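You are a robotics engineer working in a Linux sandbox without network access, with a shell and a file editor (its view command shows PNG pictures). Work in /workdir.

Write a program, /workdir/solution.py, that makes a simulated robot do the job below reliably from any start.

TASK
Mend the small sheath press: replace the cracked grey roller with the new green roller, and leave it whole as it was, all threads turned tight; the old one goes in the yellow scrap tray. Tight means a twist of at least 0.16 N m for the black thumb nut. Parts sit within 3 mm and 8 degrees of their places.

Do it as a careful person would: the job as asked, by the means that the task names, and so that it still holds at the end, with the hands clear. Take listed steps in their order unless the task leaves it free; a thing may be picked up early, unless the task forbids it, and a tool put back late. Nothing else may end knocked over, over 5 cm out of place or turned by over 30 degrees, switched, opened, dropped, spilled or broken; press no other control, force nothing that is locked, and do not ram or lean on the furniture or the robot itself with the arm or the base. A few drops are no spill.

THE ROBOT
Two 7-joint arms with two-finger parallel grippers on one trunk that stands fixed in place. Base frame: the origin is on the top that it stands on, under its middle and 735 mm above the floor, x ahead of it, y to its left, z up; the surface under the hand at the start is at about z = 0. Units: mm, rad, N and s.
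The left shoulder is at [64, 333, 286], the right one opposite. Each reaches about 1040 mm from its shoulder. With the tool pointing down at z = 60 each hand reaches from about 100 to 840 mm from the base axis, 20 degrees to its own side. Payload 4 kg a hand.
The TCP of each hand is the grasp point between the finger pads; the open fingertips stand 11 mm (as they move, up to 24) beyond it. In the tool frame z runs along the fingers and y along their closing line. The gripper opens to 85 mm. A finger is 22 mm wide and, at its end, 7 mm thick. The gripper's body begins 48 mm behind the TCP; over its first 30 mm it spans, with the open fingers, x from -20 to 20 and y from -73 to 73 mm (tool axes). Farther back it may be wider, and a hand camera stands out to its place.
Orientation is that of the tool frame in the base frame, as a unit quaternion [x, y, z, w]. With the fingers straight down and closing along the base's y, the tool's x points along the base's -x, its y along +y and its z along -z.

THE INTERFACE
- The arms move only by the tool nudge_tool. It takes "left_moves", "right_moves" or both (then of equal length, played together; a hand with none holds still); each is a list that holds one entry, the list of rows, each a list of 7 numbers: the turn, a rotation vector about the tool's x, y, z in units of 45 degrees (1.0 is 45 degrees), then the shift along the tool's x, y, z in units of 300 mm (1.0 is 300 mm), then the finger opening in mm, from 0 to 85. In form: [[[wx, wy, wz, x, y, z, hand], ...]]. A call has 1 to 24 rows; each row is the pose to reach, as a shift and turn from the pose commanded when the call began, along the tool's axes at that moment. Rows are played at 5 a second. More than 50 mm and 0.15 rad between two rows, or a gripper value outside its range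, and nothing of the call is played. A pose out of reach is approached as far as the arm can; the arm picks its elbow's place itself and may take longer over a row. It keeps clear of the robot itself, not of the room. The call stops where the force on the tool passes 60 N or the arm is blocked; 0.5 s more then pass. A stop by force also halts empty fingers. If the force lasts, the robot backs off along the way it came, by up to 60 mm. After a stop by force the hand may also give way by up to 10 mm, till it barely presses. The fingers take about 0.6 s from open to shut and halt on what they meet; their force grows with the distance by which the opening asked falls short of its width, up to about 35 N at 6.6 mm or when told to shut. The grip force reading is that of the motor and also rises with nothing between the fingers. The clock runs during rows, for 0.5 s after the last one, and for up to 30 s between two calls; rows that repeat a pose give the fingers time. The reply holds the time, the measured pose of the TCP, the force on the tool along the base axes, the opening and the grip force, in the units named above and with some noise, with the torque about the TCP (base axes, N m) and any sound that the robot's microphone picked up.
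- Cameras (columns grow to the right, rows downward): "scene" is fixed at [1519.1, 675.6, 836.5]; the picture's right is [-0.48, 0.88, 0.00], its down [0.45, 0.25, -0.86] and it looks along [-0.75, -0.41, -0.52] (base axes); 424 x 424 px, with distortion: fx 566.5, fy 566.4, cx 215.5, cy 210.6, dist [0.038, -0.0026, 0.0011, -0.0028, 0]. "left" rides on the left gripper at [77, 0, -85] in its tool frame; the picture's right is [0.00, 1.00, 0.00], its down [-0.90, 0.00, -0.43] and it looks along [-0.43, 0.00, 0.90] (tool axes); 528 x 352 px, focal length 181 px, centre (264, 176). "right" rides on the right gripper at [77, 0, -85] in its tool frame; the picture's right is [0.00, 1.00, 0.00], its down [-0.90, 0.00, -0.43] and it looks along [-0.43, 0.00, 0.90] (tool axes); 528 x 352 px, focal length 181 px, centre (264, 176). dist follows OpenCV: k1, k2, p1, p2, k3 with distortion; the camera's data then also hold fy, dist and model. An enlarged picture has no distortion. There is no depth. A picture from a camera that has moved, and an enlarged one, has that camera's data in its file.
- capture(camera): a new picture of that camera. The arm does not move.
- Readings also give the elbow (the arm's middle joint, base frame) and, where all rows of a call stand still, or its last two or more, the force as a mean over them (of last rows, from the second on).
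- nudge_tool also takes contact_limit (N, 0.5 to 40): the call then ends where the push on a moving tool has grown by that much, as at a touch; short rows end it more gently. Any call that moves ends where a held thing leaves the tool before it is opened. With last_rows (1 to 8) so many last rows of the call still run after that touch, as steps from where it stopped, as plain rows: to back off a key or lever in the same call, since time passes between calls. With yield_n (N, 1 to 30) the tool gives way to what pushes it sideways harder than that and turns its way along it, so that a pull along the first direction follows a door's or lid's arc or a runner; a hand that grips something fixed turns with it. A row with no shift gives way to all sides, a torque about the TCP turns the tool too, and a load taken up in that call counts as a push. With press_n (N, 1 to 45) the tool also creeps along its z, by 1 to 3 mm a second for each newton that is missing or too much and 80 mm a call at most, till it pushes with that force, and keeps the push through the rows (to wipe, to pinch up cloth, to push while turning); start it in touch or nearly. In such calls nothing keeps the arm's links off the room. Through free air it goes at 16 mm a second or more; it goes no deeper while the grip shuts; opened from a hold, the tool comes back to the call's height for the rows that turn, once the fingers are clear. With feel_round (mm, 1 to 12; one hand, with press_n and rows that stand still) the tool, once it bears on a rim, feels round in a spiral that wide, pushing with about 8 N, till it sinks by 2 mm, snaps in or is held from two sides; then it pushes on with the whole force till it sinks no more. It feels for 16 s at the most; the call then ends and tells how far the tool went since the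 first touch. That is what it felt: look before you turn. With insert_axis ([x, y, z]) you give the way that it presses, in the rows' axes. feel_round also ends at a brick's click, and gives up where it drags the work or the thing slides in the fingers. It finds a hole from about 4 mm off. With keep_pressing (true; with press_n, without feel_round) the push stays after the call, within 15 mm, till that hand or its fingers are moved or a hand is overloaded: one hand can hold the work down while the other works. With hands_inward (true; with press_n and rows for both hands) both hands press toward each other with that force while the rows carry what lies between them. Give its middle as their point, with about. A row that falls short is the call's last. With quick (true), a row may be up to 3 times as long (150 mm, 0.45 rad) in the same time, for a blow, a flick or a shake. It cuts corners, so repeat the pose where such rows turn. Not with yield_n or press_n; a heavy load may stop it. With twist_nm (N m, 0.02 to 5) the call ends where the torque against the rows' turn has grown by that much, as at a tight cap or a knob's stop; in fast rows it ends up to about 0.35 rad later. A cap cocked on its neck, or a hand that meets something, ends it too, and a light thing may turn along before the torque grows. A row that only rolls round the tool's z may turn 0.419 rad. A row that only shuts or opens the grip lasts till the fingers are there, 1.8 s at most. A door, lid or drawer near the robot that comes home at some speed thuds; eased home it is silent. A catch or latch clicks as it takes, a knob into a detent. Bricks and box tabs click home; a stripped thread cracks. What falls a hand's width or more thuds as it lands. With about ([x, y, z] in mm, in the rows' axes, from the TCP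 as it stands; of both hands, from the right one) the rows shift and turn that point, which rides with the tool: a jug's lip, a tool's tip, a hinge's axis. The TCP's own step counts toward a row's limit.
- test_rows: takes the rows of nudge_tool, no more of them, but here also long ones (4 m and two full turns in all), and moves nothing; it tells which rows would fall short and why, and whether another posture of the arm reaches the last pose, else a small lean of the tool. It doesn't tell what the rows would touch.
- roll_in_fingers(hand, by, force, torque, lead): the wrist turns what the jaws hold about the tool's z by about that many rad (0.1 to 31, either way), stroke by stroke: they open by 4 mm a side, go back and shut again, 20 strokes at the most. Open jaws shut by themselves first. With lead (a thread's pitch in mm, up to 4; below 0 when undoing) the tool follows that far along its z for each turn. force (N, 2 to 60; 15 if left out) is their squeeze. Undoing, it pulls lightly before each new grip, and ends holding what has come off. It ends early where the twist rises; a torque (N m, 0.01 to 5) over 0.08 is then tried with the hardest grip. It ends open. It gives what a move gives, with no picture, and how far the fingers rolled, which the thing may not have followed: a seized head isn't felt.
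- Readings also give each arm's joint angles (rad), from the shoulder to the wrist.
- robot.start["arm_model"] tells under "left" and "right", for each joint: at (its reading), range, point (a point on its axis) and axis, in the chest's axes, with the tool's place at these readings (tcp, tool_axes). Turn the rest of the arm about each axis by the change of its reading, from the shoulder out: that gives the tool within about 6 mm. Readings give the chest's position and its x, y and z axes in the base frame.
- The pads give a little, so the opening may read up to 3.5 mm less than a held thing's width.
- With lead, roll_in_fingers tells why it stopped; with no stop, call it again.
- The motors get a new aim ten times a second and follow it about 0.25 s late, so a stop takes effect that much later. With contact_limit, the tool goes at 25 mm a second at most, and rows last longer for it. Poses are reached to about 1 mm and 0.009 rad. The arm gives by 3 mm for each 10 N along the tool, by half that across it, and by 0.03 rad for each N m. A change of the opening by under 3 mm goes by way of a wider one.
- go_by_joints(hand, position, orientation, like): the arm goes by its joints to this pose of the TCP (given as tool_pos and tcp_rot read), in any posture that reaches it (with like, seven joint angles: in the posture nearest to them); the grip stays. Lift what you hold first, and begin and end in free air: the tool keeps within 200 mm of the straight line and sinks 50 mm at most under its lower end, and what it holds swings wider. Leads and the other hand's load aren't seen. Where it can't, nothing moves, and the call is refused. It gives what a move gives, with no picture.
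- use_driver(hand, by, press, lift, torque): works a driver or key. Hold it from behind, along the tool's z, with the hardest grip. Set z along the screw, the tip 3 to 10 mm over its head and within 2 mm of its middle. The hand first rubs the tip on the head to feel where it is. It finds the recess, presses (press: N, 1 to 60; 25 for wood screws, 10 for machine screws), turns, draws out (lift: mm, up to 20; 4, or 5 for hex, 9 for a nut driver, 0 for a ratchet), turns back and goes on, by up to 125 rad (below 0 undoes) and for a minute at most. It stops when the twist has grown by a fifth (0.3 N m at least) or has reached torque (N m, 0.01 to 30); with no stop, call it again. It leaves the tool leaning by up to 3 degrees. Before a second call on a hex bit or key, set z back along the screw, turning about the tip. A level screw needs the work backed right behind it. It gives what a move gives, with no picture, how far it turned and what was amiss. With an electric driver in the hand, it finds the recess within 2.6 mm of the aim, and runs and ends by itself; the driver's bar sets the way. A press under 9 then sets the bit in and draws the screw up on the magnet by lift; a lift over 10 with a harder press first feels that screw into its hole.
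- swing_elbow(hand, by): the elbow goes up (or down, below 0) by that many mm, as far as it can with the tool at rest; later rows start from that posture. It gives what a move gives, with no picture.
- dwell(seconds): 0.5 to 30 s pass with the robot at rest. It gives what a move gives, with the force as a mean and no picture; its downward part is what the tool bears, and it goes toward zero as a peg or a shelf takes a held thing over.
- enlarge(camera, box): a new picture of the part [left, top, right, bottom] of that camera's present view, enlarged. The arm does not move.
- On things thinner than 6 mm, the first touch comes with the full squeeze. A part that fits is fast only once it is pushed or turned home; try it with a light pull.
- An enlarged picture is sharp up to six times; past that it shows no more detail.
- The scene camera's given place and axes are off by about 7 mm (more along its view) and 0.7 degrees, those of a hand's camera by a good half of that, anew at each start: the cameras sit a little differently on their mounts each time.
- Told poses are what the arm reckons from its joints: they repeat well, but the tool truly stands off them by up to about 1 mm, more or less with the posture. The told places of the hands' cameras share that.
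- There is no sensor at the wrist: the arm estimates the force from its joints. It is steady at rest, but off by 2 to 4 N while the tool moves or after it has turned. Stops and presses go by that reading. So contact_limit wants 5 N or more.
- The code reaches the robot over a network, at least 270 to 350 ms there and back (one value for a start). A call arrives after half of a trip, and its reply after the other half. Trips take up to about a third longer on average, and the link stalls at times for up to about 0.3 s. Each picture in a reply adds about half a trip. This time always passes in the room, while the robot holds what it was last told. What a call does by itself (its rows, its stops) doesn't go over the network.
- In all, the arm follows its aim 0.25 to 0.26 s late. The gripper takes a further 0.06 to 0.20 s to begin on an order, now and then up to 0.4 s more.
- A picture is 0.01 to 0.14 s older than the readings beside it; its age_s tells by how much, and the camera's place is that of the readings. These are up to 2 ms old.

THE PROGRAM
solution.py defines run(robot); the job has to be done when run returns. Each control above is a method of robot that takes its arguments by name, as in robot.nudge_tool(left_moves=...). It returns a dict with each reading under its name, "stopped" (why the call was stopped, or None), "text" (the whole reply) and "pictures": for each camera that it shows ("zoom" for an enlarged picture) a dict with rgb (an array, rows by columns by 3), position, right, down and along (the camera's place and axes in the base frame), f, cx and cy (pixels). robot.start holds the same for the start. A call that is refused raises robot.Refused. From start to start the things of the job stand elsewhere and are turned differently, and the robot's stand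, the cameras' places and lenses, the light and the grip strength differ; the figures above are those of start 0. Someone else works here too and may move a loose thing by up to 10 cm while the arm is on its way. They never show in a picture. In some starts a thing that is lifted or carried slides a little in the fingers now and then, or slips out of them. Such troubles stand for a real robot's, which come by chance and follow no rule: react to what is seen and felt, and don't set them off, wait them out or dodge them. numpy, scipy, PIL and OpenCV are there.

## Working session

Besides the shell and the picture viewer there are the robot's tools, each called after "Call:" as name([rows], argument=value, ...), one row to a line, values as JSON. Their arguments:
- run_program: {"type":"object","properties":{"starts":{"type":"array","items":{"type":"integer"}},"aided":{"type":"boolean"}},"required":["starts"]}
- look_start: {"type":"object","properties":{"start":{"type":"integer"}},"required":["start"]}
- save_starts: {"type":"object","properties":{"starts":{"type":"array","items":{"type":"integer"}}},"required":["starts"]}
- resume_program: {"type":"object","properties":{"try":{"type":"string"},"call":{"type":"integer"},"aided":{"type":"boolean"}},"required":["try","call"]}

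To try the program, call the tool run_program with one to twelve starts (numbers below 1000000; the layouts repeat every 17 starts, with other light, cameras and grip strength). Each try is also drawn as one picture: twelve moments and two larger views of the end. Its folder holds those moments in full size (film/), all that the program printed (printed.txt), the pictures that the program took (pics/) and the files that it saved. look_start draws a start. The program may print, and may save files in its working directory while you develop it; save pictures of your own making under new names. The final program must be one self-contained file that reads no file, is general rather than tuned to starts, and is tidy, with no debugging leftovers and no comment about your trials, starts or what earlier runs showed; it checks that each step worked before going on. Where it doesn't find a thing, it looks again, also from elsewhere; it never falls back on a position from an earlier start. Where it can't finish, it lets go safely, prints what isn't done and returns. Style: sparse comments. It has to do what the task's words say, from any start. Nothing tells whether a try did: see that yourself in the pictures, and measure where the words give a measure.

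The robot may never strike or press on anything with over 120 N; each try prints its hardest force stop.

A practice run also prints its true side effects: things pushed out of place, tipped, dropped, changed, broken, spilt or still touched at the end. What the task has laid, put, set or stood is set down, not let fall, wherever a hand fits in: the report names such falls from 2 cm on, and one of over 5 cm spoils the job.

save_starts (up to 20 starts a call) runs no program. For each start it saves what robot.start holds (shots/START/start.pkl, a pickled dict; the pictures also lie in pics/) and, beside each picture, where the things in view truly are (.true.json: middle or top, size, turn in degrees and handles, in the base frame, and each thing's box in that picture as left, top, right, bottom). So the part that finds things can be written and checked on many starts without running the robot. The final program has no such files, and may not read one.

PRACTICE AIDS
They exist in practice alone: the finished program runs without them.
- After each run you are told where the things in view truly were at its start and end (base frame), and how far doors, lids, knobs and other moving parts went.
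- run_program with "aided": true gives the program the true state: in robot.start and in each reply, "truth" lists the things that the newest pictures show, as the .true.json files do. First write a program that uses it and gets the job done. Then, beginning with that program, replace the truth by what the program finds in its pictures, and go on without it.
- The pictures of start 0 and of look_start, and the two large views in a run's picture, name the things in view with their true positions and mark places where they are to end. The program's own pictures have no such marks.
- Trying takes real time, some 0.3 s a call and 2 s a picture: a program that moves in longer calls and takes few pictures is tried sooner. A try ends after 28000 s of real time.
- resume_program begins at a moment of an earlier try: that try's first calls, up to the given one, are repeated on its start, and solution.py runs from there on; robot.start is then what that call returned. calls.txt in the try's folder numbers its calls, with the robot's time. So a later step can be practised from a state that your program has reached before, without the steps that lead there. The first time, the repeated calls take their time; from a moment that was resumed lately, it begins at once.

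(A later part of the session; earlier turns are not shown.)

```bash
cd /workdir; ls runs/002_start0 runs/002_start0/*; cat runs/002_start0/calls.txt | cut -c1-300; grep -v '^right\|^chest' runs/002_start0/printed.txt
```

```text
runs/002_start0/calls.txt
runs/002_start0/film.png
runs/002_start0/printed.txt
runs/002_start0/solution.py

runs/002_start0:
calls.txt
film
film.png
pics
printed.txt
solution.py

runs/002_start0/film:
00_0s.png
01_0s.png
02_0s.png
03_7s.png
04_7s.png
05_7s.png
06_7s.png
07_7s.png
08_7s.png
09_11s.png
10_11s.png
11_11s.png

runs/002_start0/pics:
000_left.json
000_left.png
000_right.json
000_right.png
000_scene.json
000_scene.png
001_zoom.json
001_zoom.png
002_zoom.json
002_zoom.png
004_zoom.json
004_zoom.png
007_zoom.json
007_zoom.png
009_zoom.json
009_zoom.png
010_zoom.json
010_zoom.png
012_zoom.json
012_zoom.png
1 0.2 s enlarge
2 0.7 s enlarge
3 3.2 s nudge_tool
4 3.5 s enlarge
5 6.9 s nudge_tool
6 7.2 s enlarge
7 8.4 s nudge_tool
8 8.7 s enlarge
9 9.2 s enlarge
10 10.6 s nudge_tool
11 10.9 s enlarge
2.09 times; it has an f, cx and cy of its own
{'position': array([1519.1,  675.6,  836.5]), 'right': array([-0.4838,  0.8752,  0.    ]), 'down': array([ 0.4527,  0.2503, -0.8558]), 'along': array([-0.749 , -0.414 , -0.5173]), 'f': 1181.9, 'cx': 445.6, 'cy': 202.8, 'age_s': 0.136, 'rgb': (424, 424, 3)}
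clock: 3.2
left_tool_pos: [519.9, 179.8, 329.5]
left_tcp_rot: [0.0, 1.0, 0.0, 0.0]
left_ft_force: [-0.6, -0.2, 0.2]
left_ft_torque: [-0.01, -0.13, 0.28]
left_grip_width: 85.1
left_grip_force: 0.0
left_joint angles: [0.632, 0.44, 0.524, 1.265, -0.215, 1.492, 3.009]
left_elbow: [211.2, 228.1, 665.0]
left joints allow a turn about the tool's z of: [0.175, -6.283]
[]
clock: 6.9
left_tool_pos: [553.8, 225.3, 289.7]
left_tcp_rot: [0.424, 0.9, 0.075, -0.075]
left_ft_force: [-1.3, -1.0, 1.7]
left_ft_torque: [-0.04, -0.27, 0.0]
left_grip_width: 85.1
left_grip_force: 0.0
left_joint angles: [-0.206, 1.049, -1.637, 1.107, 1.176, 2.054, 3.06]
left_elbow: [412.0, 416.0, 501.0]
left hand out of reach, approached as far as the arm can: row 8 (row 8: joint 6, 7 at its end (1 is at the shoulder); short by 6.0 mm and 0.087 rad)
left joints allow a turn about the tool's z of: [0.0, -6.283]
[]
{'position': array([511.1, 265.9, 388.1]), 'right': array([0.774 , 0.6292, 0.0704]), 'down': array([ 0.5988, -0.7636,  0.2419]), 'along': array([ 0.206 , -0.145 , -0.9678]), 'f': 353.5, 'cx': 262.0, 'cy': 226.8, 'age_s': 0.131, 'rgb': (352, 528, 3)}
clock: 8.4
left_tool_pos: [554.8, 216.0, 286.5]
left_tcp_rot: [0.445, 0.892, 0.061, -0.055]
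left_ft_force: [-1.5, -1.5, 2.3]
left_ft_torque: [-0.03, -0.16, 0.08]
left_grip_width: 85.1
left_grip_force: 0.1
left_joint angles: [-0.218, 1.084, -1.717, 1.143, 1.218, 2.047, 3.061]
left_elbow: [417.1, 422.0, 487.9]
left hand out of reach, approached as far as the arm can: row 1 (row 1: joint 6, 7 at its end (1 is at the shoulder); short by 10.0 mm and 0.07 rad)
left joints allow a turn about the tool's z of: [0.0, -6.283]
[]
clock: 10.6
left_tool_pos: [556.9, 227.8, 262.5]
left_tcp_rot: [0.486, 0.874, 0.008, 0.0]
left_ft_force: [-2.3, 0.0, 1.9]
left_ft_torque: [-0.18, -0.25, 0.08]
left_grip_width: 85.1
left_grip_force: 0.0
left_joint angles: [-0.33, 1.251, -1.99, 1.311, 1.354, 2.051, 3.058]
left_elbow: [432.1, 472.0, 424.0]
left hand out of reach, approached as far as the arm can: row 2 (row 2: joint 6, 7 at its end (1 is at the shoulder); short by 9.0 mm and 0.07 rad)
left joints allow a turn about the tool's z of: [0.0, -6.283]
[]
```

View /workdir/runs/002_start0/pics/001_zoom.png

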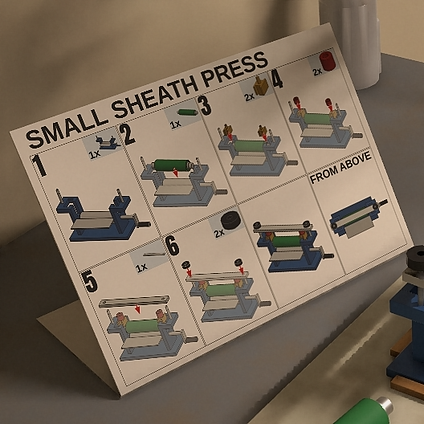

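View /workdir/runs/002_start0/pics/002_zoom.png

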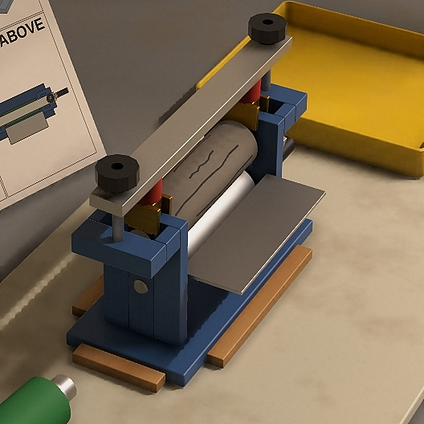

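View /workdir/runs/002_start0/pics/004_zoom.png

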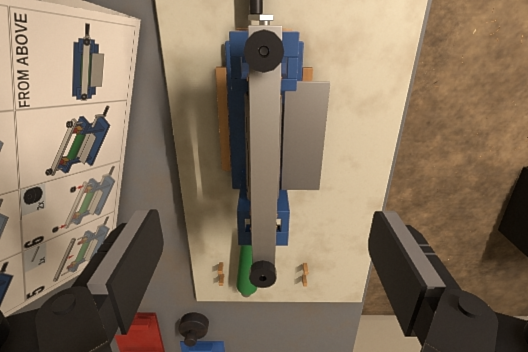

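View /workdir/runs/002_start0/pics/007_zoom.png

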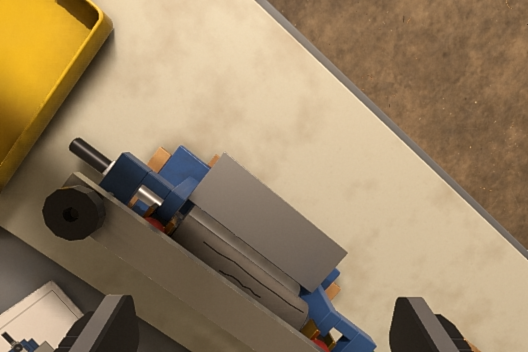

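```bash
cd /workdir; cat > solution.py <<'E'
import numpy as np, pickle
from scipy.spatial.transform import Rotation as Rot
from PIL import Image

def pose(r,h): return np.array(r[h+'_tool_pos'],float), Rot.from_quat(r[h+'_tcp_rot']).as_matrix()
def down(yaw=0, pitch=0, roll=0):
    return (Rot.from_euler('z',yaw,degrees=True)*Rot.from_euler('y',pitch,degrees=True)*Rot.from_euler('x',roll,degrees=True)).as_matrix()@np.diag([-1.,1,-1])
def run(robot):
    st={'r':robot.start}
    def go(p,R,g=85,h='left'):
        for _ in range(4):
            p0,R0=pose(st['r'],h)
            d=R0.T@(np.array(p)-p0); w=Rot.from_matrix(R0.T@R).as_rotvec()
            n=int(max(np.linalg.norm(d)/40,np.linalg.norm(w)/0.13))+1
            rows=[[*(w*k/n/(np.pi/4)),*(d*k/n/300),g] for k in range(1,min(n,24)+1)]
            st['r']=robot.nudge_tool(**{h+'_moves':[rows]})
            if n<=24: break
        print('\n'.join(l for l in st['r']['text'].split('\n') if not l.startswith(('right','chest'))))
    def zoom(P,w,h='left'):
        p,R=pose(st['r'],h)
        c=p+R@[77,0,-85]; d=np.array(P)-c
        u=264+181*(d@(R@[0,1,0]))/(d@(R@[-.43,0,.903])); v=176+181*(d@(R@[-.903,0,-.43]))/(d@(R@[-.43,0,.903]))
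        b=[u-w/2,v-w/3,u+w/2,v+w/3]
        print(b)
        try: robot.enlarge(camera=h,box=[int(x) for x in b])
        except robot.Refused as e: print(e)
    for b in ([0,140,105,245],[90,120,195,225],[25,205,130,310],[100,175,205,280]):
        robot.enlarge(camera='scene',box=b)
    go([480,215,400],down(90))
    go([480,260,400],down(180))
    go([540,290,330],down(270))
    go([580,260,200],down(270,-25))
    robot.capture(camera='left')
    zoom([502,179,140],110);zoom([658,179,140],110)
    go([580,270,130],down(270,-50))
    robot.capture(camera='left')
    zoom([502,179,140],110);zoom([658,179,140],110)
    go([502,270,130],down(270,-50))
    zoom([502,179,140],110)
    go([658,270,130],down(270,-50))
    zoom([658,179,140],110)
    go([658,270,330],down(270,-20))
    zoom([620,-134,133],180)
    go([700,200,330],down(180,0))
    go([760,180,200],down(180,-20))
    robot.capture(camera='left')
    zoom([670,179,130],110)
E
```

```text
(no output)
```

Call:
run_program(starts=[0], aided=true)

```text
start 0: the program ran to its end; ended at 30 s after 25 calls; force stops 0; side effects: none; picture: runs/003_start0/film.png
truly, at the start (base frame, mm): green roller middle [831.0, 156.0, 32.0], turned 174.0 degrees; brass bearing block middle [658.0, 179.0, 138.0], turned -180.0 degrees; red rubber spring middle [658.0, 180.0, 153.0], turned -180.0 degrees; brass bearing block middle [502.0, 179.0, 138.0], turned -180.0 degrees; red rubber spring middle [502.0, 180.0, 153.0], turned 180.0 degrees; top bar middle [580.0, 179.0, 168.0], turned 180.0 degrees; black thumb nut middle [695.0, 179.0, 182.0], turned -180.0 degrees; black thumb nut middle [465.0, 179.0, 182.0], turned -180.0 degrees; cracked grey roller middle [580.0, 178.0, 108.0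], turned -180.0 degrees; mangle scrap top [265.0, 169.0, 16.0], turned -180.0 degrees; sheath press leaflet middle [619.0, -134.0, 133.0], turned 163.0 degrees; yellow scrap tray middle [265.0, 168.0, 27.0], turned -180.0 degrees
truly, at the end (base frame, mm): green roller middle [831.0, 156.0, 32.0], turned 174.0 degrees; brass bearing block middle [658.0, 179.0, 138.0], turned -180.0 degrees; red rubber spring middle [658.0, 180.0, 153.0], turned -180.0 degrees; brass bearing block middle [502.0, 179.0, 138.0], turned -180.0 degrees; red rubber spring middle [502.0, 180.0, 153.0], turned 180.0 degrees; top bar middle [580.0, 179.0, 168.0], turned 180.0 degrees; black thumb nut middle [695.0, 179.0, 182.0], turned -180.0 degrees; black thumb nut middle [465.0, 179.0, 182.0], turned -180.0 degrees; cracked grey roller middle [580.0, 178.0, 108.0], turned -180.0 degrees; mangle scrap top [265.0, 169.0, 16.0], turned -180.0 degrees; small sheath press crank middle [567.0, 178.0, 66.0], turned to 17.4 degrees (shut 0.0, open 360.0); small sheath press middle [580.0, 191.0, 98.0], turned -180.0 degrees; repair work board middle [565.0, 211.0, 17.0], turned -180.0 degrees; sheath press leaflet middle [619.0, -134.0, 133.0], turned 163.0 degrees
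truly, parts that move: small sheath press crank turns from 0 (shut) to 360 (open) degrees: 17.4 at the start, 17.4 to 17.4 on the way, 17.4 at the end

left_grip_width: 85.1
left_grip_force: 0.1
left_joint angles: [0.12, 0.916, 0.822, 1.78, -1.222, 1.674, -0.335]
left_elbow: [395.1, 297.0, 538.1]
left joints allow a turn about the tool's z of: [5.411, -2.793]
[np.float64(208.78930403037674), np.float64(199.41125796009717), np.float64(318.78930403037674), np.float64(272.7445912934305)]
clock: 21.8
left_tool_pos: [658.0, 270.1, 128.7]
left_tcp_rot: [0.64, 0.641, -0.302, 0.297]
left_ft_force: [-2.1, -1.8, -1.1]
left_ft_torque: [0.5, -0.2, 0.88]
left_grip_width: 85.1
left_grip_force: 0.0
left_joint angles: [0.026, 1.124, 0.735, 1.133, -1.36, 1.758, -0.778]
left_elbow: [440.9, 327.0, 464.1]
left joints allow a turn about the tool's z of: [3.84, -2.269]
[np.float64(209.0713708021176), np.float64(201.06614468746008), np.float64(319.0713708021176), np.float64(274.3994780207934)]
clock: 24.2
left_tool_pos: [657.6, 269.6, 330.8]
left_tcp_rot: [0.696, 0.697, -0.121, 0.121]
left_ft_force: [-1.4, -2.7, -3.1]
left_ft_torque: [0.74, -0.35, 0.67]
left_grip_width: 85.1
left_grip_force: 0.1
left_joint angles: [0.241, 0.84, 0.984, 0.761, -1.021, 1.888, -1.274]
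left_elbow: [369.9, 262.9, 563.1]
left joints allow a turn about the tool's z of: [4.538, -1.745]
[np.float64(161.11947018987604), np.float64(175.87971904026747), np.float64(341.11947018987604), np.float64(295.87971904026745)]
clock: 27.5
left_tool_pos: [681.9, 228.6, 329.1]
left_tcp_rot: [0.943, 0.322, -0.055, 0.057]
left_ft_force: [0.8, -2.4, -2.9]
left_ft_torque: [1.11, -0.06, 0.68]
left_grip_width: 85.1
left_grip_force: 0.3
left_joint angles: [0.115, 1.011, 0.394, 0.148, -0.529, 2.049, -0.784]
left_elbow: [416.1, 294.9, 507.9]
left hand out of reach, approached as far as the arm can: row 8 (row 8: joint 6 at its end (1 is at the shoulder); short by 3.0 mm and 0.07 rad)
left joints allow a turn about the tool's z of: [3.84, -2.269]
clock: 28.5
left_tool_pos: [681.9, 228.5, 328.1]
left_tcp_rot: [0.945, 0.318, -0.055, 0.057]
left_ft_force: [1.6, -3.5, -3.5]
left_ft_torque: [1.1, 0.15, 0.59]
left_grip_width: 85.1
left_grip_force: 0.1
left_joint angles: [0.117, 1.011, 0.394, 0.152, -0.531, 2.047, -0.775]
left_elbow: [416.0, 293.9, 506.7]
left hand out of reach, approached as far as the arm can: row 1 (row 1: joint 6 at its end (1 is at the shoulder); short by 25.0 mm and 0.105 rad)
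left joints allow a turn about the tool's z of: [3.84, -2.269]
[np.float64(219.64129259688133), np.float64(112.3365440347792), np.float64(329.6412925968813), np.float64(185.6698773681125)]
```

```bash
cd /workdir; cat > mont.py <<'E'
import sys,glob
from PIL import Image,ImageDraw
def mont(files,out,n=3,scale=1):
    ims=[Image.open(f).convert('RGB') for f in files]
    ims=[i.resize((int(i.width*scale),int(i.height*scale)),Image.LANCZOS) for i in ims]
    w=max(i.width for i in ims);h=max(i.height for i in ims)
    m=Image.new('RGB',(w*min(n,len(ims)),h*((len(ims)+n-1)//n)))
    for k,(i,f) in enumerate(zip(ims,files)):
        ImageDraw.Draw(i).text((3,3),f.split('/')[-1],fill=(0,255,255))
        m.paste(i,((k%n)*w,(k//n)*h))
    m.save(out)
if __name__=='__main__':
    mont(sys.argv[4:],sys.argv[1],int(sys.argv[2]),float(sys.argv[3]))
E
ls runs/003_start0/pics/*.png; cd runs/003_start0/pics; python3 /workdir/mont.py /tmp/a.png 2 1.5 00[1-4]_zoom.png;  python3 /workdir/mont.py /tmp/b.png 3 1 $(ls *.png | tail -n +8)
```

```text
runs/003_start0/pics/000_left.png
runs/003_start0/pics/000_right.png
runs/003_start0/pics/000_scene.png
runs/003_start0/pics/001_zoom.png
runs/003_start0/pics/002_zoom.png
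runs/003_start0/pics/003_zoom.png
runs/003_start0/pics/004_zoom.png
runs/003_start0/pics/011_left.png
runs/003_start0/pics/012_zoom.png
runs/003_start0/pics/013_zoom.png
runs/003_start0/pics/015_left.png
runs/003_start0/pics/017_zoom.png
runs/003_start0/pics/018_zoom.png
runs/003_start0/pics/020_zoom.png
runs/003_start0/pics/022_zoom.png
runs/003_start0/pics/025_zoom.png
runs/003_start0/pics/028_left.png
runs/003_start0/pics/029_zoom.png
```

View /tmp/a.png

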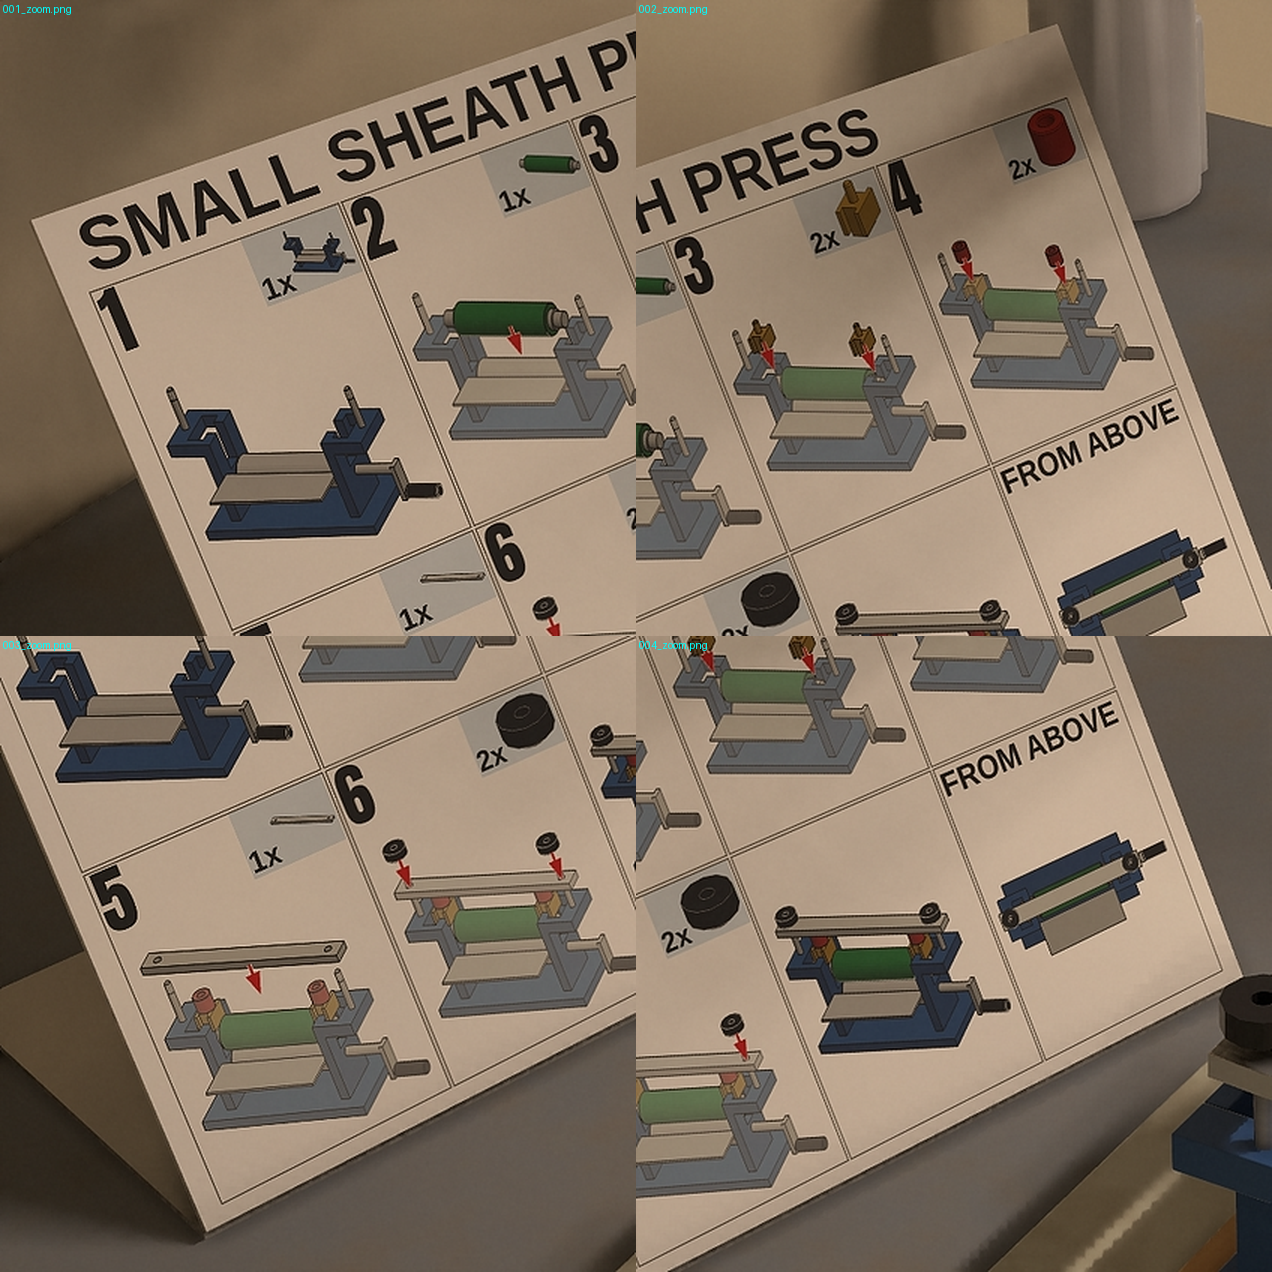

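View /tmp/b.png

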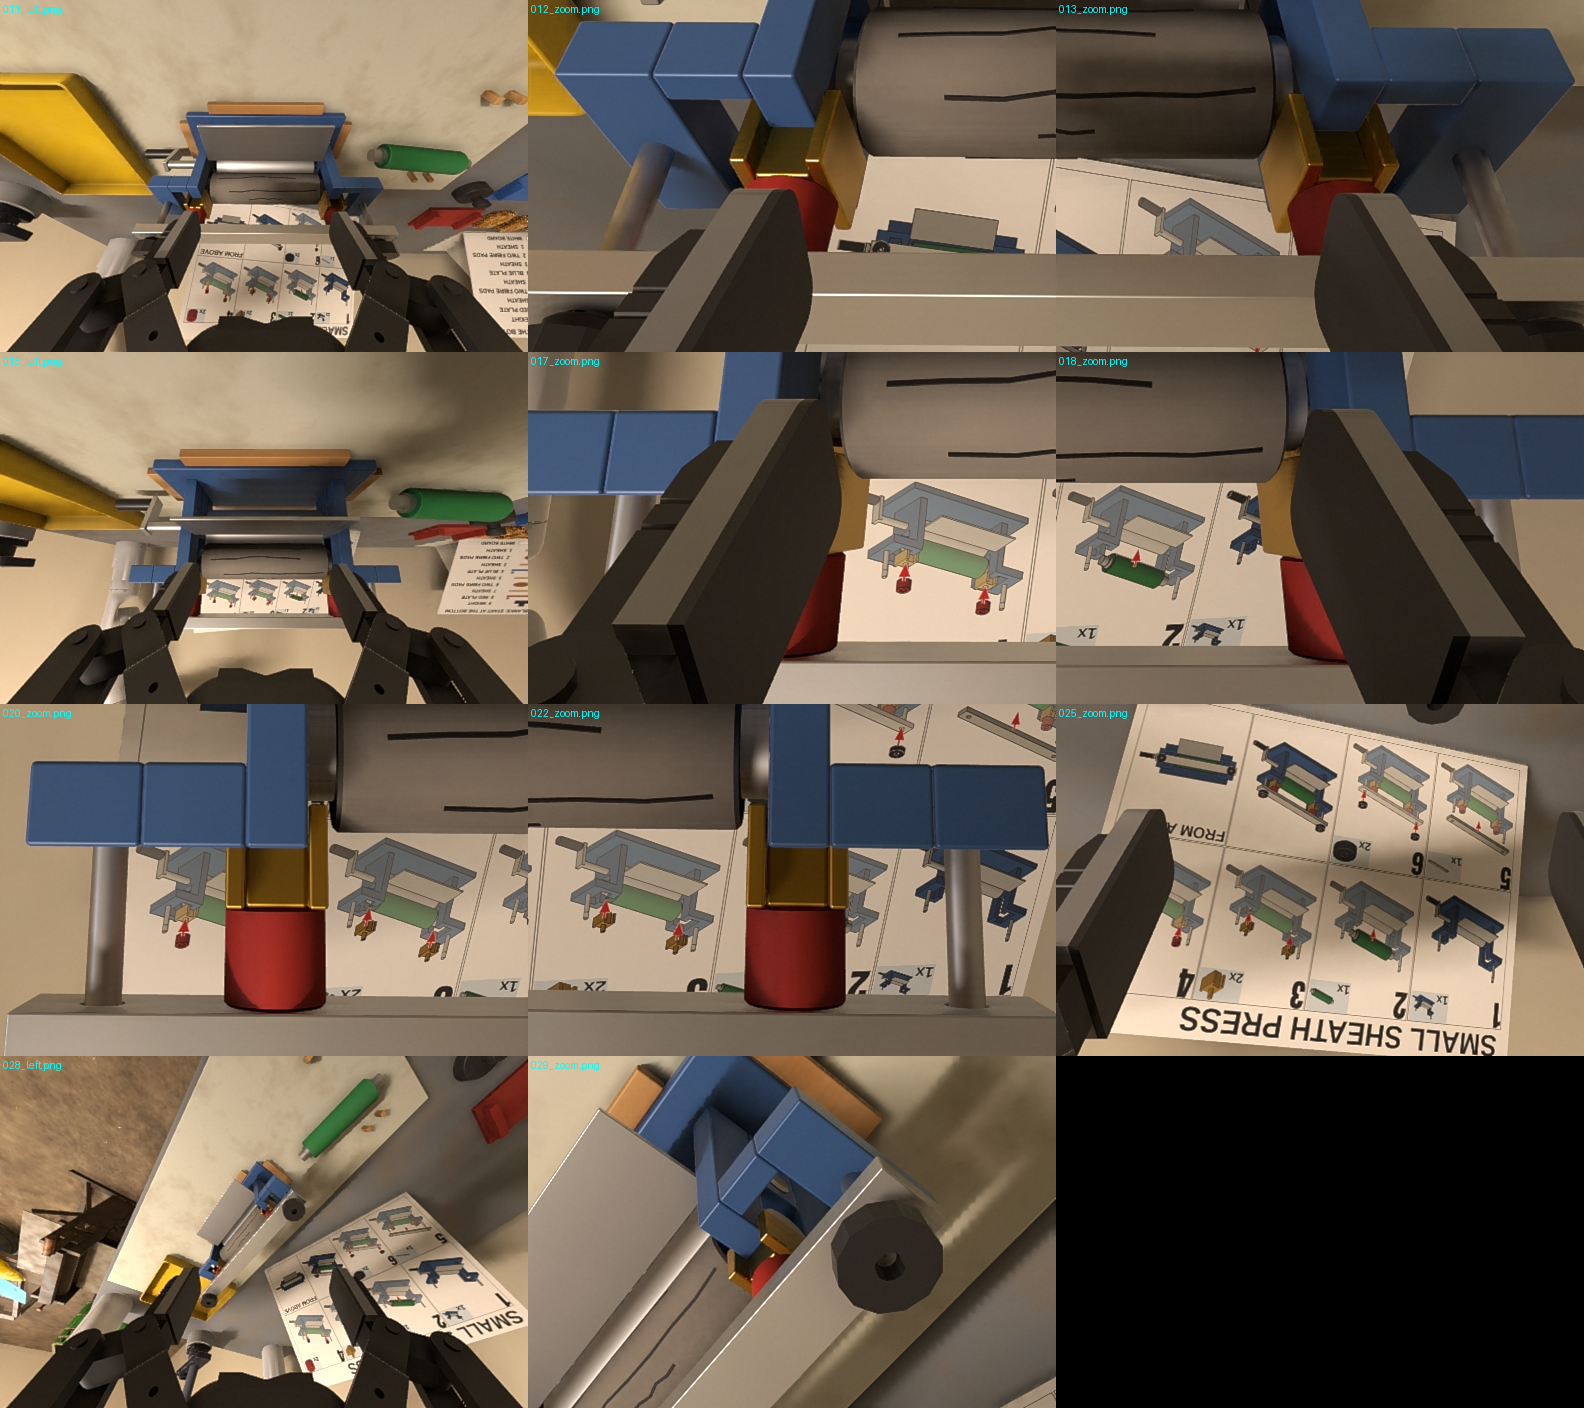

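```bash
mkdir -p /workdir/dev; cd /workdir; cat > dev/base.py <<'E'
import numpy as np, pickle, cv2
from scipy.spatial.transform import Rotation as Rot
np.set_printoptions(precision=2,suppress=True,linewidth=200)

def down(yaw=180, pitch=0, roll=0):
    return (Rot.from_euler('z',yaw,degrees=True)*Rot.from_euler('y',pitch,degrees=True)*Rot.from_euler('x',roll,degrees=True)).as_matrix()@np.diag([-1.,1,-1])
class Arm:
    def __init__(s,robot,h='left'):
        s.robot=robot;s.h=h;s.r=robot.start;s.g=85;s.n=0
    @property
    def p(s): return np.array(s.r[s.h+'_tool_pos'],float)
    @property
    def R(s): return Rot.from_quat(s.r[s.h+'_tcp_rot']).as_matrix()
    def say(s,tag=''):
        r=s.r;h=s.h
        extra=[l for l in r['text'].split('\n') if not l.startswith(('right_','left_','chest','clock','left joints','right joints'))]
        e=Rot.from_matrix(s.R@np.diag([-1.,1,-1])).as_euler('ZYX',degrees=True)
        print(tag,'t',r['clock'],s.p,e,'F',r[h+'_ft_force'],'T',r[h+'_ft_torque'],'w',r[h+'_grip_width'],r[h+'_grip_force'],'q',r[h+'_joint angles'],r['stopped'],extra)
    def go(s,p=None,R=None,g=None,step=40,tag='go',hold=0,**kw):
        if g is not None: s.g=g
        p=s.p if p is None else np.array(p,float); R=s.R if R is None else R
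        for _ in range(4):
            d=s.R.T@(p-s.p); w=Rot.from_matrix(s.R.T@R).as_rotvec()
            n=int(max(np.linalg.norm(d)/step,np.linalg.norm(w)/0.13))+1
            rows=[[*(w*k/n/(np.pi/4)),*(d*k/n/300),s.g] for k in range(1,min(n,24)+1)]
            rows=(rows+[rows[-1]]*hold)[:24]
            s.r=s.robot.nudge_tool(**{s.h+'_moves':[rows]},**kw)
            if n<=24 or s.r['stopped']: break
        s.say(tag)
    def rel(s,d,step=40,tag='rel',**kw):
        d=s.R.T@np.array(d,float); n=min(24,int(np.linalg.norm(d)/step)+1)
        s.r=s.robot.nudge_tool(**{s.h+'_moves':[[[0,0,0,*(d*k/n/300),s.g] for k in range(1,n+1)]]},**kw); s.say(tag)
    def grip(s,g):
        s.g=g
        s.r=s.robot.nudge_tool(**{s.h+'_moves':[[[0,0,0,0,0,0,g]]*2]}); s.say('grip')
    def call(s,name,**kw):
        s.r=getattr(s.robot,name)(**kw); s.say(name)
    def keep(s,r,tag):
        pic=list(r['pictures'].values())[0]
        s.n+=1
        pickle.dump(dict(pic=pic,p=s.p,R=s.R,w=s.r[s.h+'_grip_width'],truth=r.get('truth'),tag=tag),open(f'v{s.n:03d}_{tag}.pkl','wb'))
        return pic
    def shot(s,tag='full',cam=None):
        return s.keep(s.robot.capture(camera=cam or s.h),tag)
    def zoom(s,P,w,tag='zoom'):
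        p,R=s.p,s.R
        c=p+R@[77,0,-85]; d=np.array(P)-c
        u=264+181*(d@(R@[0,1,0]))/(d@(R@[-.43,0,.903])); v=176+181*(d@(R@[-.903,0,-.43]))/(d@(R@[-.43,0,.903]))
        u=np.clip(u,w/2,528-w/2);v=np.clip(v,w/3,352-w/3)
        return s.keep(s.robot.enlarge(camera=s.h,box=[int(x) for x in [u-w/2,v-w/3,u+w/2,v+w/3]]),tag)
    def scene(s,P,w,tag='scene'):
        c=s.robot.start['pictures'].get('scene') or SC
        d=np.array(P)-c['position'];u=c['cx']+c['f']*(d@c['right'])/(d@c['along']);v=c['cy']+c['f']*(d@c['down'])/(d@c['along'])
        return s.keep(s.robot.enlarge(camera='scene',box=[int(x) for x in [u-w/2,v-w/2,u+w/2,v+w/2]]),tag)
SC=dict(position=np.array([1519.1,675.6,836.5]),right=np.array([-0.4838,0.8752,0]),down=np.array([0.4527,0.2503,-0.8558]),along=np.array([-0.749,-0.414,-0.5173]),f=566.5,cx=215.5,cy=210.6)
E
cat > dev/e1.py <<'E'
def run(robot):
    a=Arm(robot)
    a.go([450,280,350],down(90)); a.go([450,320,250],down(180))
    a.go([450,320,70],down(180)); a.go([450,320,70],down(180))
    for g in (85,60,40,30,0):
        a.grip(g)
        a.zoom(a.p+[0,0,-10],180,f'fing{g}')
        a.go([450,320,15],down(180),contact_limit=5,step=4)
        a.call('dwell',seconds=0.5)
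        a.go([450,320,50],down(180));a.go([450,320,50],down(180))
    a.go([450,320,260],down(180),g=50)
    a.go([465,179,260],down(180)); a.go([465,179,260],down(180))
    a.zoom([465,179,190],100,'nut')
    a.go([465,179,200],down(180),contact_limit=8);a.go([465,179,200],down(180))
    a.zoom([465,179,190],100,'nut')
    a.grip(0)
    a.call('dwell',seconds=0.5)
    a.zoom([465,179,190],100,'nut')
    a.call('roll_in_fingers',hand='left',by=-6.28,lead=-1.25,force=30)
    print(a.r['text'])
    a.zoom([465,179,190],100,'nut')
    for i in range(4):
        a.call('roll_in_fingers',hand='left',by=-12.56,lead=-1.25,force=30)
        a.zoom([465,179,190],100,'nut')
        print([t for t in robot.capture(camera='left')['truth'] if 'nut' in t['name'] or 'bar' in t['name']])
        if 'off' in a.r['text']: break
E
cat dev/base.py dev/e1.py > solution.py
```

```text
(no output)
```

Call:
run_program(starts=[0], aided=true)

```text
start 0: the program ran to its end; ended at 283 s after 55 calls; force stops 0; side effects: mangle nut1 is still touched; picture: runs/004_start0/film.png
truly, at the start (base frame, mm): green roller middle [831.0, 156.0, 32.0], turned 174.0 degrees; brass bearing block middle [658.0, 179.0, 138.0], turned -180.0 degrees; red rubber spring middle [658.0, 180.0, 153.0], turned -180.0 degrees; brass bearing block middle [502.0, 179.0, 138.0], turned -180.0 degrees; red rubber spring middle [502.0, 180.0, 153.0], turned 180.0 degrees; top bar middle [580.0, 179.0, 168.0], turned 180.0 degrees; black thumb nut middle [695.0, 179.0, 182.0], turned -180.0 degrees; black thumb nut middle [465.0, 179.0, 182.0], turned -180.0 degrees; cracked grey roller middle [580.0, 178.0, 108.0], turned -180.0 degrees; mangle scrap top [265.0, 169.0, 16.0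], turned -180.0 degrees; sheath press leaflet middle [619.0, -134.0, 133.0], turned 163.0 degrees; yellow scrap tray middle [265.0, 168.0, 27.0], turned -180.0 degrees
truly, at the end (base frame, mm): green roller middle [831.0, 156.0, 32.0], turned 174.0 degrees; brass bearing block middle [658.0, 179.0, 138.0], turned -180.0 degrees; red rubber spring middle [658.0, 180.0, 153.0], turned 177.0 degrees; brass bearing block middle [502.0, 179.0, 138.0], turned 180.0 degrees; red rubber spring middle [503.0, 180.0, 153.0], turned -170.0 degrees; top bar middle [580.0, 179.0, 168.0], turned 180.0 degrees; black thumb nut middle [695.0, 179.0, 182.0], turned -180.0 degrees; black thumb nut middle [465.0, 179.0, 195.0], turned -161.0 degrees; cracked grey roller middle [580.0, 178.0, 108.0], turned -180.0 degrees; mangle scrap top [265.0, 169.0, 16.0], turned -180.0 degrees; small sheath press crank middle [567.0, 180.0, 69.0], turned to 215.1 degrees (shut 0.0, open 360.0); small sheath press middle [580.0, 191.0, 98.0], turned -180.0 degrees; repair work board middle [565.0, 211.0, 17.0], turned -180.0 degrees; yellow scrap tray middle [265.0, 168.0, 27.0], turned -180.0 degrees; sheath press leaflet middle [619.0, -134.0, 133.0], turned 163.0 degrees
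truly, parts that move: small sheath press crank turns from 0 (shut) to 360 (open) degrees: 17.4 at the start, 17.4 to 215.1 on the way, 215.1 at the end
s: [368.4, -72.4, 393.9]
right_tcp_rot: [-0.001, 1.0, 0.001, 0.0]
right_ft_force: [-0.5, 0.3, 0.0]
right_mean force: [-0.55, 0.28, 0.14]
right_ft_torque: [-0.1, -0.19, -0.03]
right_grip_width: 85.1
right_grip_force: 0.1
right_joint angles: [0.67, 0.209, -0.026, 1.344, 0.005, 1.588, 2.447]
right_elbow: [131.9, -280.0, 696.8]
chest position: [-0.1, 0.1, 285.9]
chest axes: [[1.0, 0.0, 0.0], [0.0, 1.0, 0.0], [0.0, 0.0, 1.0]]
fingers rolled: -6.283
strokes: 4
roll_in_fingers t 170.0 [465.8 178.2 204.4] [-1.26 -0.34  0.23] F [-0.7, 1.5, 2.7] T [-1.08, -0.1, -0.38] w 44.8 0.0 q [1.141, 0.651, 1.262, 1.74, -0.649, 1.243, -2.836] None ['fingers rolled: -12.566', 'strokes: 5']
[{'name': 'top bar', 'centre': [580.0, 179.0, 168.0], 'size': [264.0, 26.0, 10.0], 'yaw': -180.0, 'tilt': 2, 'foot_top_z': [163.0, 174.0]}, {'name': 'black thumb nut', 'centre': [695.0, 179.0, 182.0], 'size': [30.0, 30.0, 16.0], 'yaw': 180.0, 'tilt': 0, 'foot_top_z': [174.0, 190.0]}, {'name': 'black thumb nut', 'centre': [465.0, 179.0, 186.0], 'size': [30.0, 30.0, 16.0], 'yaw': 180.0, 'tilt': 0, 'foot_top_z': [178.0, 194.0]}]
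roll_in_fingers t 243.2 [465.3 178.4 207.4] [-2.06  0.24  0.45] F [-1.0, 3.0, 3.9] T [-1.08, -0.13, -0.35] w 44.8 0.0 q [1.134, 0.653, 1.262, 1.724, -0.646, 1.264, -2.826] None ['fingers rolled: -12.566', 'strokes: 5']
[{'name': 'top bar', 'centre': [580.0, 179.0, 168.0], 'size': [264.0, 26.0, 10.0], 'yaw': 180.0, 'tilt': 2, 'foot_top_z': [163.0, 174.0]}, {'name': 'black thumb nut', 'centre': [695.0, 179.0, 182.0], 'size': [30.0, 30.0, 16.0], 'yaw': -180.0, 'tilt': 0, 'foot_top_z': [174.0, 190.0]}, {'name': 'black thumb nut', 'centre': [465.0, 179.0, 189.0], 'size': [30.0, 30.0, 16.0], 'yaw': 179.0, 'tilt': 0, 'foot_top_z': [181.0, 197.0]}]
roll_in_fingers t 281.6 [465.3 178.5 213. ] [17.95  0.19  0.26] F [0.2, 2.5, 2.7] T [-1.04, 0.21, -0.51] w 30.1 34.9 q [1.194, 0.815, 1.522, 1.719, -0.817, 1.436, -3.002] it has come off its thread and is still held ['fingers rolled: -6.632', 'strokes: 3', 'stopped: it has come off its thread and is still held']
[{'name': 'top bar', 'centre': [580.0, 179.0, 168.0], 'size': [264.0, 26.0, 10.0], 'yaw': 180.0, 'tilt': 2, 'foot_top_z': [163.0, 174.0]}, {'name': 'black thumb nut', 'centre': [695.0, 179.0, 182.0], 'size': [30.0, 30.0, 16.0], 'yaw': -180.0, 'tilt': 0, 'foot_top_z': [174.0, 190.0]}, {'name': 'black thumb nut', 'centre': [465.0, 179.0, 195.0], 'size': [30.0, 30.0, 16.0], 'yaw': -161.0, 'tilt': 1, 'foot_top_z': [187.0, 203.0]}]
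```

```bash
cd /workdir; grep -v '^right_\|^chest\|^left_\|^\[{' runs/004_start0/printed.txt | cut -c1-260; ls runs/004_start0; cd runs/004_start0/pics;  python3 /workdir/mont.py /tmp/b.png 3 1 *zoom.png
```

```text
go t 3.3 [450.  280.  349.9] [89.84 -0.08  0.08] F [-1.2, -2.7, -2.3] T [0.88, -0.38, 0.73] w 85.1 0.0 q [0.644, 0.215, 0.66, 1.517, -0.129, 1.457, 1.592] None []
go t 6.7 [449.2 319.6 249.5] [-179.66   -0.      0.34] F [0.3, -2.9, -3.4] T [1.13, -0.12, 0.7] w 85.1 0.0 q [0.749, 0.34, 0.976, 1.784, -0.311, 1.18, 0.316] None []
go t 8.7 [450.8 321.5  70.3] [-180.     -0.23   -0.23] F [0.9, -4.1, -2.8] T [1.25, 0.1, 0.62] w 85.1 0.1 q [0.524, 0.639, 0.721, 2.033, -0.644, 0.709, 0.609] None []
go t 9.7 [450.3 319.1  70.3] [-180.     -0.11   -0.11] F [0.5, -2.8, -3.2] T [1.02, -0.07, 0.58] w 85.1 0.1 q [0.529, 0.637, 0.721, 2.037, -0.644, 0.707, 0.606] None []
grip t 10.9 [450.3 319.2  70.2] [-180.     -0.11   -0.11] F [0.6, -2.8, -3.1] T [1.03, -0.04, 0.57] w 85.1 0.0 q [0.529, 0.637, 0.721, 2.037, -0.644, 0.707, 0.606] None []
go t 15.1 [449.9 320.6  22.8] [180.     0.23  -0.11] F [-1.3, 0.3, 1.1] T [0.25, -0.03, 0.28] w 85.1 0.0 q [0.438, 0.724, 0.595, 2.07, -0.759, 0.569, 0.703] stopped in row 14 (left hand): the force on the tool changed by as much as was asked; the commanded pos
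dwell t 16.4 [449.7 319.9  22.7] [180.     0.34   0.  ] F [-0.8, -0.2, 1.0] T [0.15, -0.02, 0.16] w 85.1 0.0 q [0.44, 0.724, 0.595, 2.07, -0.759, 0.569, 0.703] None []
go t 17.4 [450.8 319.7  50. ] [180.     0.46   0.  ] F [-0.1, -0.7, -0.3] T [0.14, 0.04, 0.1] w 85.1 0.0 q [0.48, 0.667, 0.654, 2.058, -0.689, 0.635, 0.644] None []
go t 18.4 [449.7 320.2  49.6] [180.    -0.11   0.23] F [0.8, 0.4, -0.4] T [-0.14, 0.22, 0.02] w 85.1 0.0 q [0.475, 0.67, 0.654, 2.053, -0.686, 0.648, 0.644] None []
grip t 20.1 [449.9 320.1  49.7] [-180.     -0.34   -0.23] F [0.1, -0.2, -0.4] T [0.04, 0.04, 0.03] w 60.5 0.0 q [0.485, 0.674, 0.661, 2.047, -0.677, 0.653, 0.63] None []
go t 22.9 [450.1 320.4  30.7] [180.    -0.11   0.23] F [-0.6, 1.4, 1.4] T [-0.23, -0.1, -0.07] w 60.5 0.2 q [0.442, 0.709, 0.606, 2.059, -0.724, 0.599, 0.675] stopped in row 7 (left hand): the force on the tool changed by as much as was asked; the commanded po
dwell t 24.2 [450.1 320.4  30.7] [180.    -0.23   0.23] F [-0.5, 1.1, 0.9] T [-0.24, -0.05, -0.1] w 60.5 0.0 q [0.442, 0.709, 0.606, 2.059, -0.724, 0.599, 0.675] None []
go t 25.2 [449.  319.4  50.4] [179.89  -0.11   0.34] F [0.1, 3.5, 0.6] T [-0.62, -0.02, 0.14] w 60.5 0.0 q [0.471, 0.667, 0.646, 2.053, -0.675, 0.644, 0.635] None []
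go t 26.2 [450.1 319.9  49.9] [180.     0.11  -0.46] F [0.8, 1.1, 1.2] T [-0.34, 0.07, 0.07] w 60.5 0.0 q [0.483, 0.668, 0.651, 2.053, -0.672, 0.639, 0.623] None []
grip t 27.7 [450.1 320.3  49.7] [180.     0.    -0.46] F [0.1, 2.0, 0.9] T [-0.37, -0.15, -0.06] w 40.3 0.1 q [0.483, 0.67, 0.653, 2.053, -0.67, 0.639, 0.623] None []
go t 30.1 [450.5 319.8  34.2] [180.     0.23   0.  ] F [-1.3, -0.2, 2.6] T [0.08, -0.13, 0.1] w 40.3 0.3 q [0.447, 0.698, 0.606, 2.061, -0.71, 0.593, 0.66] stopped in row 6 (left hand): the force on the tool changed by as much as was asked; the commanded pose 
dwell t 31.5 [450.6 319.8  34.2] [180.     0.23   0.  ] F [-1.4, 0.0, 1.9] T [0.09, -0.14, 0.05] w 40.3 0.0 q [0.447, 0.696, 0.606, 2.061, -0.712, 0.593, 0.66] None []
go t 32.5 [450.3 319.2  49.8] [-180.     -0.11   -0.11] F [-0.2, -0.8, -1.4] T [0.1, 0.04, 0.23] w 40.3 0.2 q [0.473, 0.668, 0.642, 2.049, -0.665, 0.642, 0.618] None []
go t 33.6 [449.  321.4  49.7] [180.     0.     0.34] F [-1.5, -1.7, -0.9] T [0.27, 0.0, 0.15] w 40.3 0.0 q [0.461, 0.663, 0.635, 2.054, -0.672, 0.637, 0.634] None []
grip t 35.0 [449.4 321.   49.9] [180.     0.     0.34] F [-1.6, -1.6, -1.1] T [0.35, -0.18, 0.29] w 30.4 0.0 q [0.463, 0.663, 0.635, 2.054, -0.67, 0.637, 0.632] None []
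go t 37.4 [449.7 320.9  35.4] [-179.89   -0.      0.23] F [0.3, -0.6, 2.3] T [0.09, 0.03, -0.07] w 30.4 0.0 q [0.436, 0.693, 0.599, 2.059, -0.702, 0.599, 0.654] stopped in row 6 (left hand): the force on the tool changed by as much as was asked; the commanded 
dwell t 38.7 [449.9 320.8  35.4] [-179.89   -0.      0.23] F [0.1, 0.0, 1.7] T [0.01, -0.02, -0.08] w 30.4 0.0 q [0.436, 0.693, 0.599, 2.059, -0.702, 0.599, 0.656] None []
go t 39.8 [449.8 319.   50.2] [-180.     -0.23   -0.23] F [0.9, 0.3, 0.3] T [-0.21, 0.06, -0.3] w 30.4 0.1 q [0.473, 0.667, 0.637, 2.049, -0.658, 0.641, 0.609] None []
go t 40.9 [450.  321.2  49.6] [179.66   0.34  -0.12] F [2.0, 0.7, 0.8] T [-0.19, 0.19, 0.03] w 30.4 0.1 q [0.461, 0.661, 0.628, 2.056, -0.663, 0.625, 0.627] None []
grip t 42.3 [450.1 321.1  49.7] [179.66   0.34  -0.12] F [1.7, 0.1, 1.1] T [-0.04, 0.23, -0.01] w 0.0 25.4 q [0.464, 0.661, 0.63, 2.056, -0.663, 0.625, 0.625] None []
go t 44.8 [450.4 320.7  35.7] [179.66   0.23  -0.23] F [-1.1, 0.0, 0.6] T [0.11, -0.16, -0.08] w 0.0 25.6 q [0.44, 0.689, 0.593, 2.061, -0.691, 0.588, 0.646] stopped in row 6 (left hand): the force on the tool changed by as much as was asked; the commanded pos
dwell t 46.1 [450.4 320.5  35.7] [179.66   0.34  -0.23] F [-1.5, -0.2, -0.4] T [0.09, -0.15, -0.04] w 0.0 25.7 q [0.44, 0.689, 0.593, 2.063, -0.691, 0.588, 0.646] None []
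go t 47.2 [449.3 320.2  49.6] [-179.77   -0.11    0.11] F [-1.1, 0.0, -1.3] T [-0.07, -0.36, -0.2] w 0.0 25.0 q [0.457, 0.663, 0.625, 2.053, -0.656, 0.634, 0.611] None []
go t 48.2 [450.4 320.2  50.7] [-179.77   -0.23    0.11] F [-0.8, 0.1, -0.6] T [0.12, -0.36, -0.2] w 0.0 25.0 q [0.459, 0.663, 0.627, 2.047, -0.653, 0.641, 0.606] None []
go t 50.3 [449.6 319.3 259.5] [179.66   0.11  -0.  ] F [-1.1, -0.8, -1.3] T [0.02, -0.04, -0.1] w 50.0 0.0 q [0.703, 0.305, 0.89, 1.761, -0.253, 1.194, 0.262] None []
go t 52.7 [466.1 179.3 259.9] [-179.54    0.     -0.11] F [-0.7, -0.1, -0.2] T [0.12, 0.06, -0.2] w 50.0 0.1 q [0.927, 0.408, 0.827, 1.621, -0.311, 1.251, -0.049] None []
go t 54.5 [465.1 178.9 259.6] [179.89  -0.    -0.23] F [-0.9, -0.7, -0.7] T [0.17, 0.03, -0.28] w 50.0 0.0 q [0.929, 0.407, 0.826, 1.623, -0.309, 1.25, -0.044] None []
go t 58.4 [464.3 179.4 200.2] [179.89   0.11   0.23] F [0.4, 0.2, -1.5] T [0.13, -0.11, 0.17] w 50.0 0.1 q [0.909, 0.475, 0.808, 1.745, -0.386, 1.086, 0.03] None []
go t 59.4 [465.3 177.4 200.9] [179.89  -0.    -0.11] F [0.6, 0.5, -2.1] T [0.19, -0.04, 0.25] w 50.0 0.1 q [0.913, 0.48, 0.808, 1.735, -0.382, 1.093, 0.021] None []
grip t 61.5 [465.1 177.9 200.8] [179.89  -0.    -0.23] F [0.4, 2.1, -1.0] T [0.21, 0.01, 0.14] w 30.1 35.0 q [0.913, 0.48, 0.808, 1.735, -0.38, 1.094, 0.019] None []
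dwell t 62.8 [465.1 177.9 200.8] [179.89  -0.    -0.23] F [0.5, 2.7, -1.2] T [0.17, 0.0, 0.17] w 30.1 34.8 q [0.913, 0.48, 0.808, 1.735, -0.38, 1.094, 0.019] None []
roll_in_fingers t 98.9 [465.4 178.5 201.5] [-0.92 -0.12 -0.46] F [-0.9, 2.5, 4.3] T [-1.12, -0.23, -0.2] w 44.8 0.0 q [1.169, 0.742, 1.4, 1.749, -0.766, 1.326, -2.728] None ['fingers rolled: -6.283', 'strokes: 4']
clock: 98.9
fingers rolled: -6.283
strokes: 4
roll_in_fingers t 170.0 [465.8 178.2 204.4] [-1.26 -0.34  0.23] F [-0.7, 1.5, 2.7] T [-1.08, -0.1, -0.38] w 44.8 0.0 q [1.141, 0.651, 1.262, 1.74, -0.649, 1.243, -2.836] None ['fingers rolled: -12.566', 'strokes: 5']
roll_in_fingers t 243.2 [465.3 178.4 207.4] [-2.06  0.24  0.45] F [-1.0, 3.0, 3.9] T [-1.08, -0.13, -0.35] w 44.8 0.0 q [1.134, 0.653, 1.262, 1.724, -0.646, 1.264, -2.826] None ['fingers rolled: -12.566', 'strokes: 5']
roll_in_fingers t 281.6 [465.3 178.5 213. ] [17.95  0.19  0.26] F [0.2, 2.5, 2.7] T [-1.04, 0.21, -0.51] w 30.1 34.9 q [1.194, 0.815, 1.522, 1.719, -0.817, 1.436, -3.002] it has come off its thread and is still held ['fingers rolled: -6.632', 'strokes: 3', 'st
calls.txt
film
film.png
pics
printed.txt
solution.py
v001_fing85.pkl
v002_fing60.pkl
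v003_fing40.pkl
v004_fing30.pkl
v005_fing0.pkl
v006_nut.pkl
v007_nut.pkl
v008_nut.pkl
v009_nut.pkl
v010_nut.pkl
v011_nut.pkl
v012_nut.pkl
```

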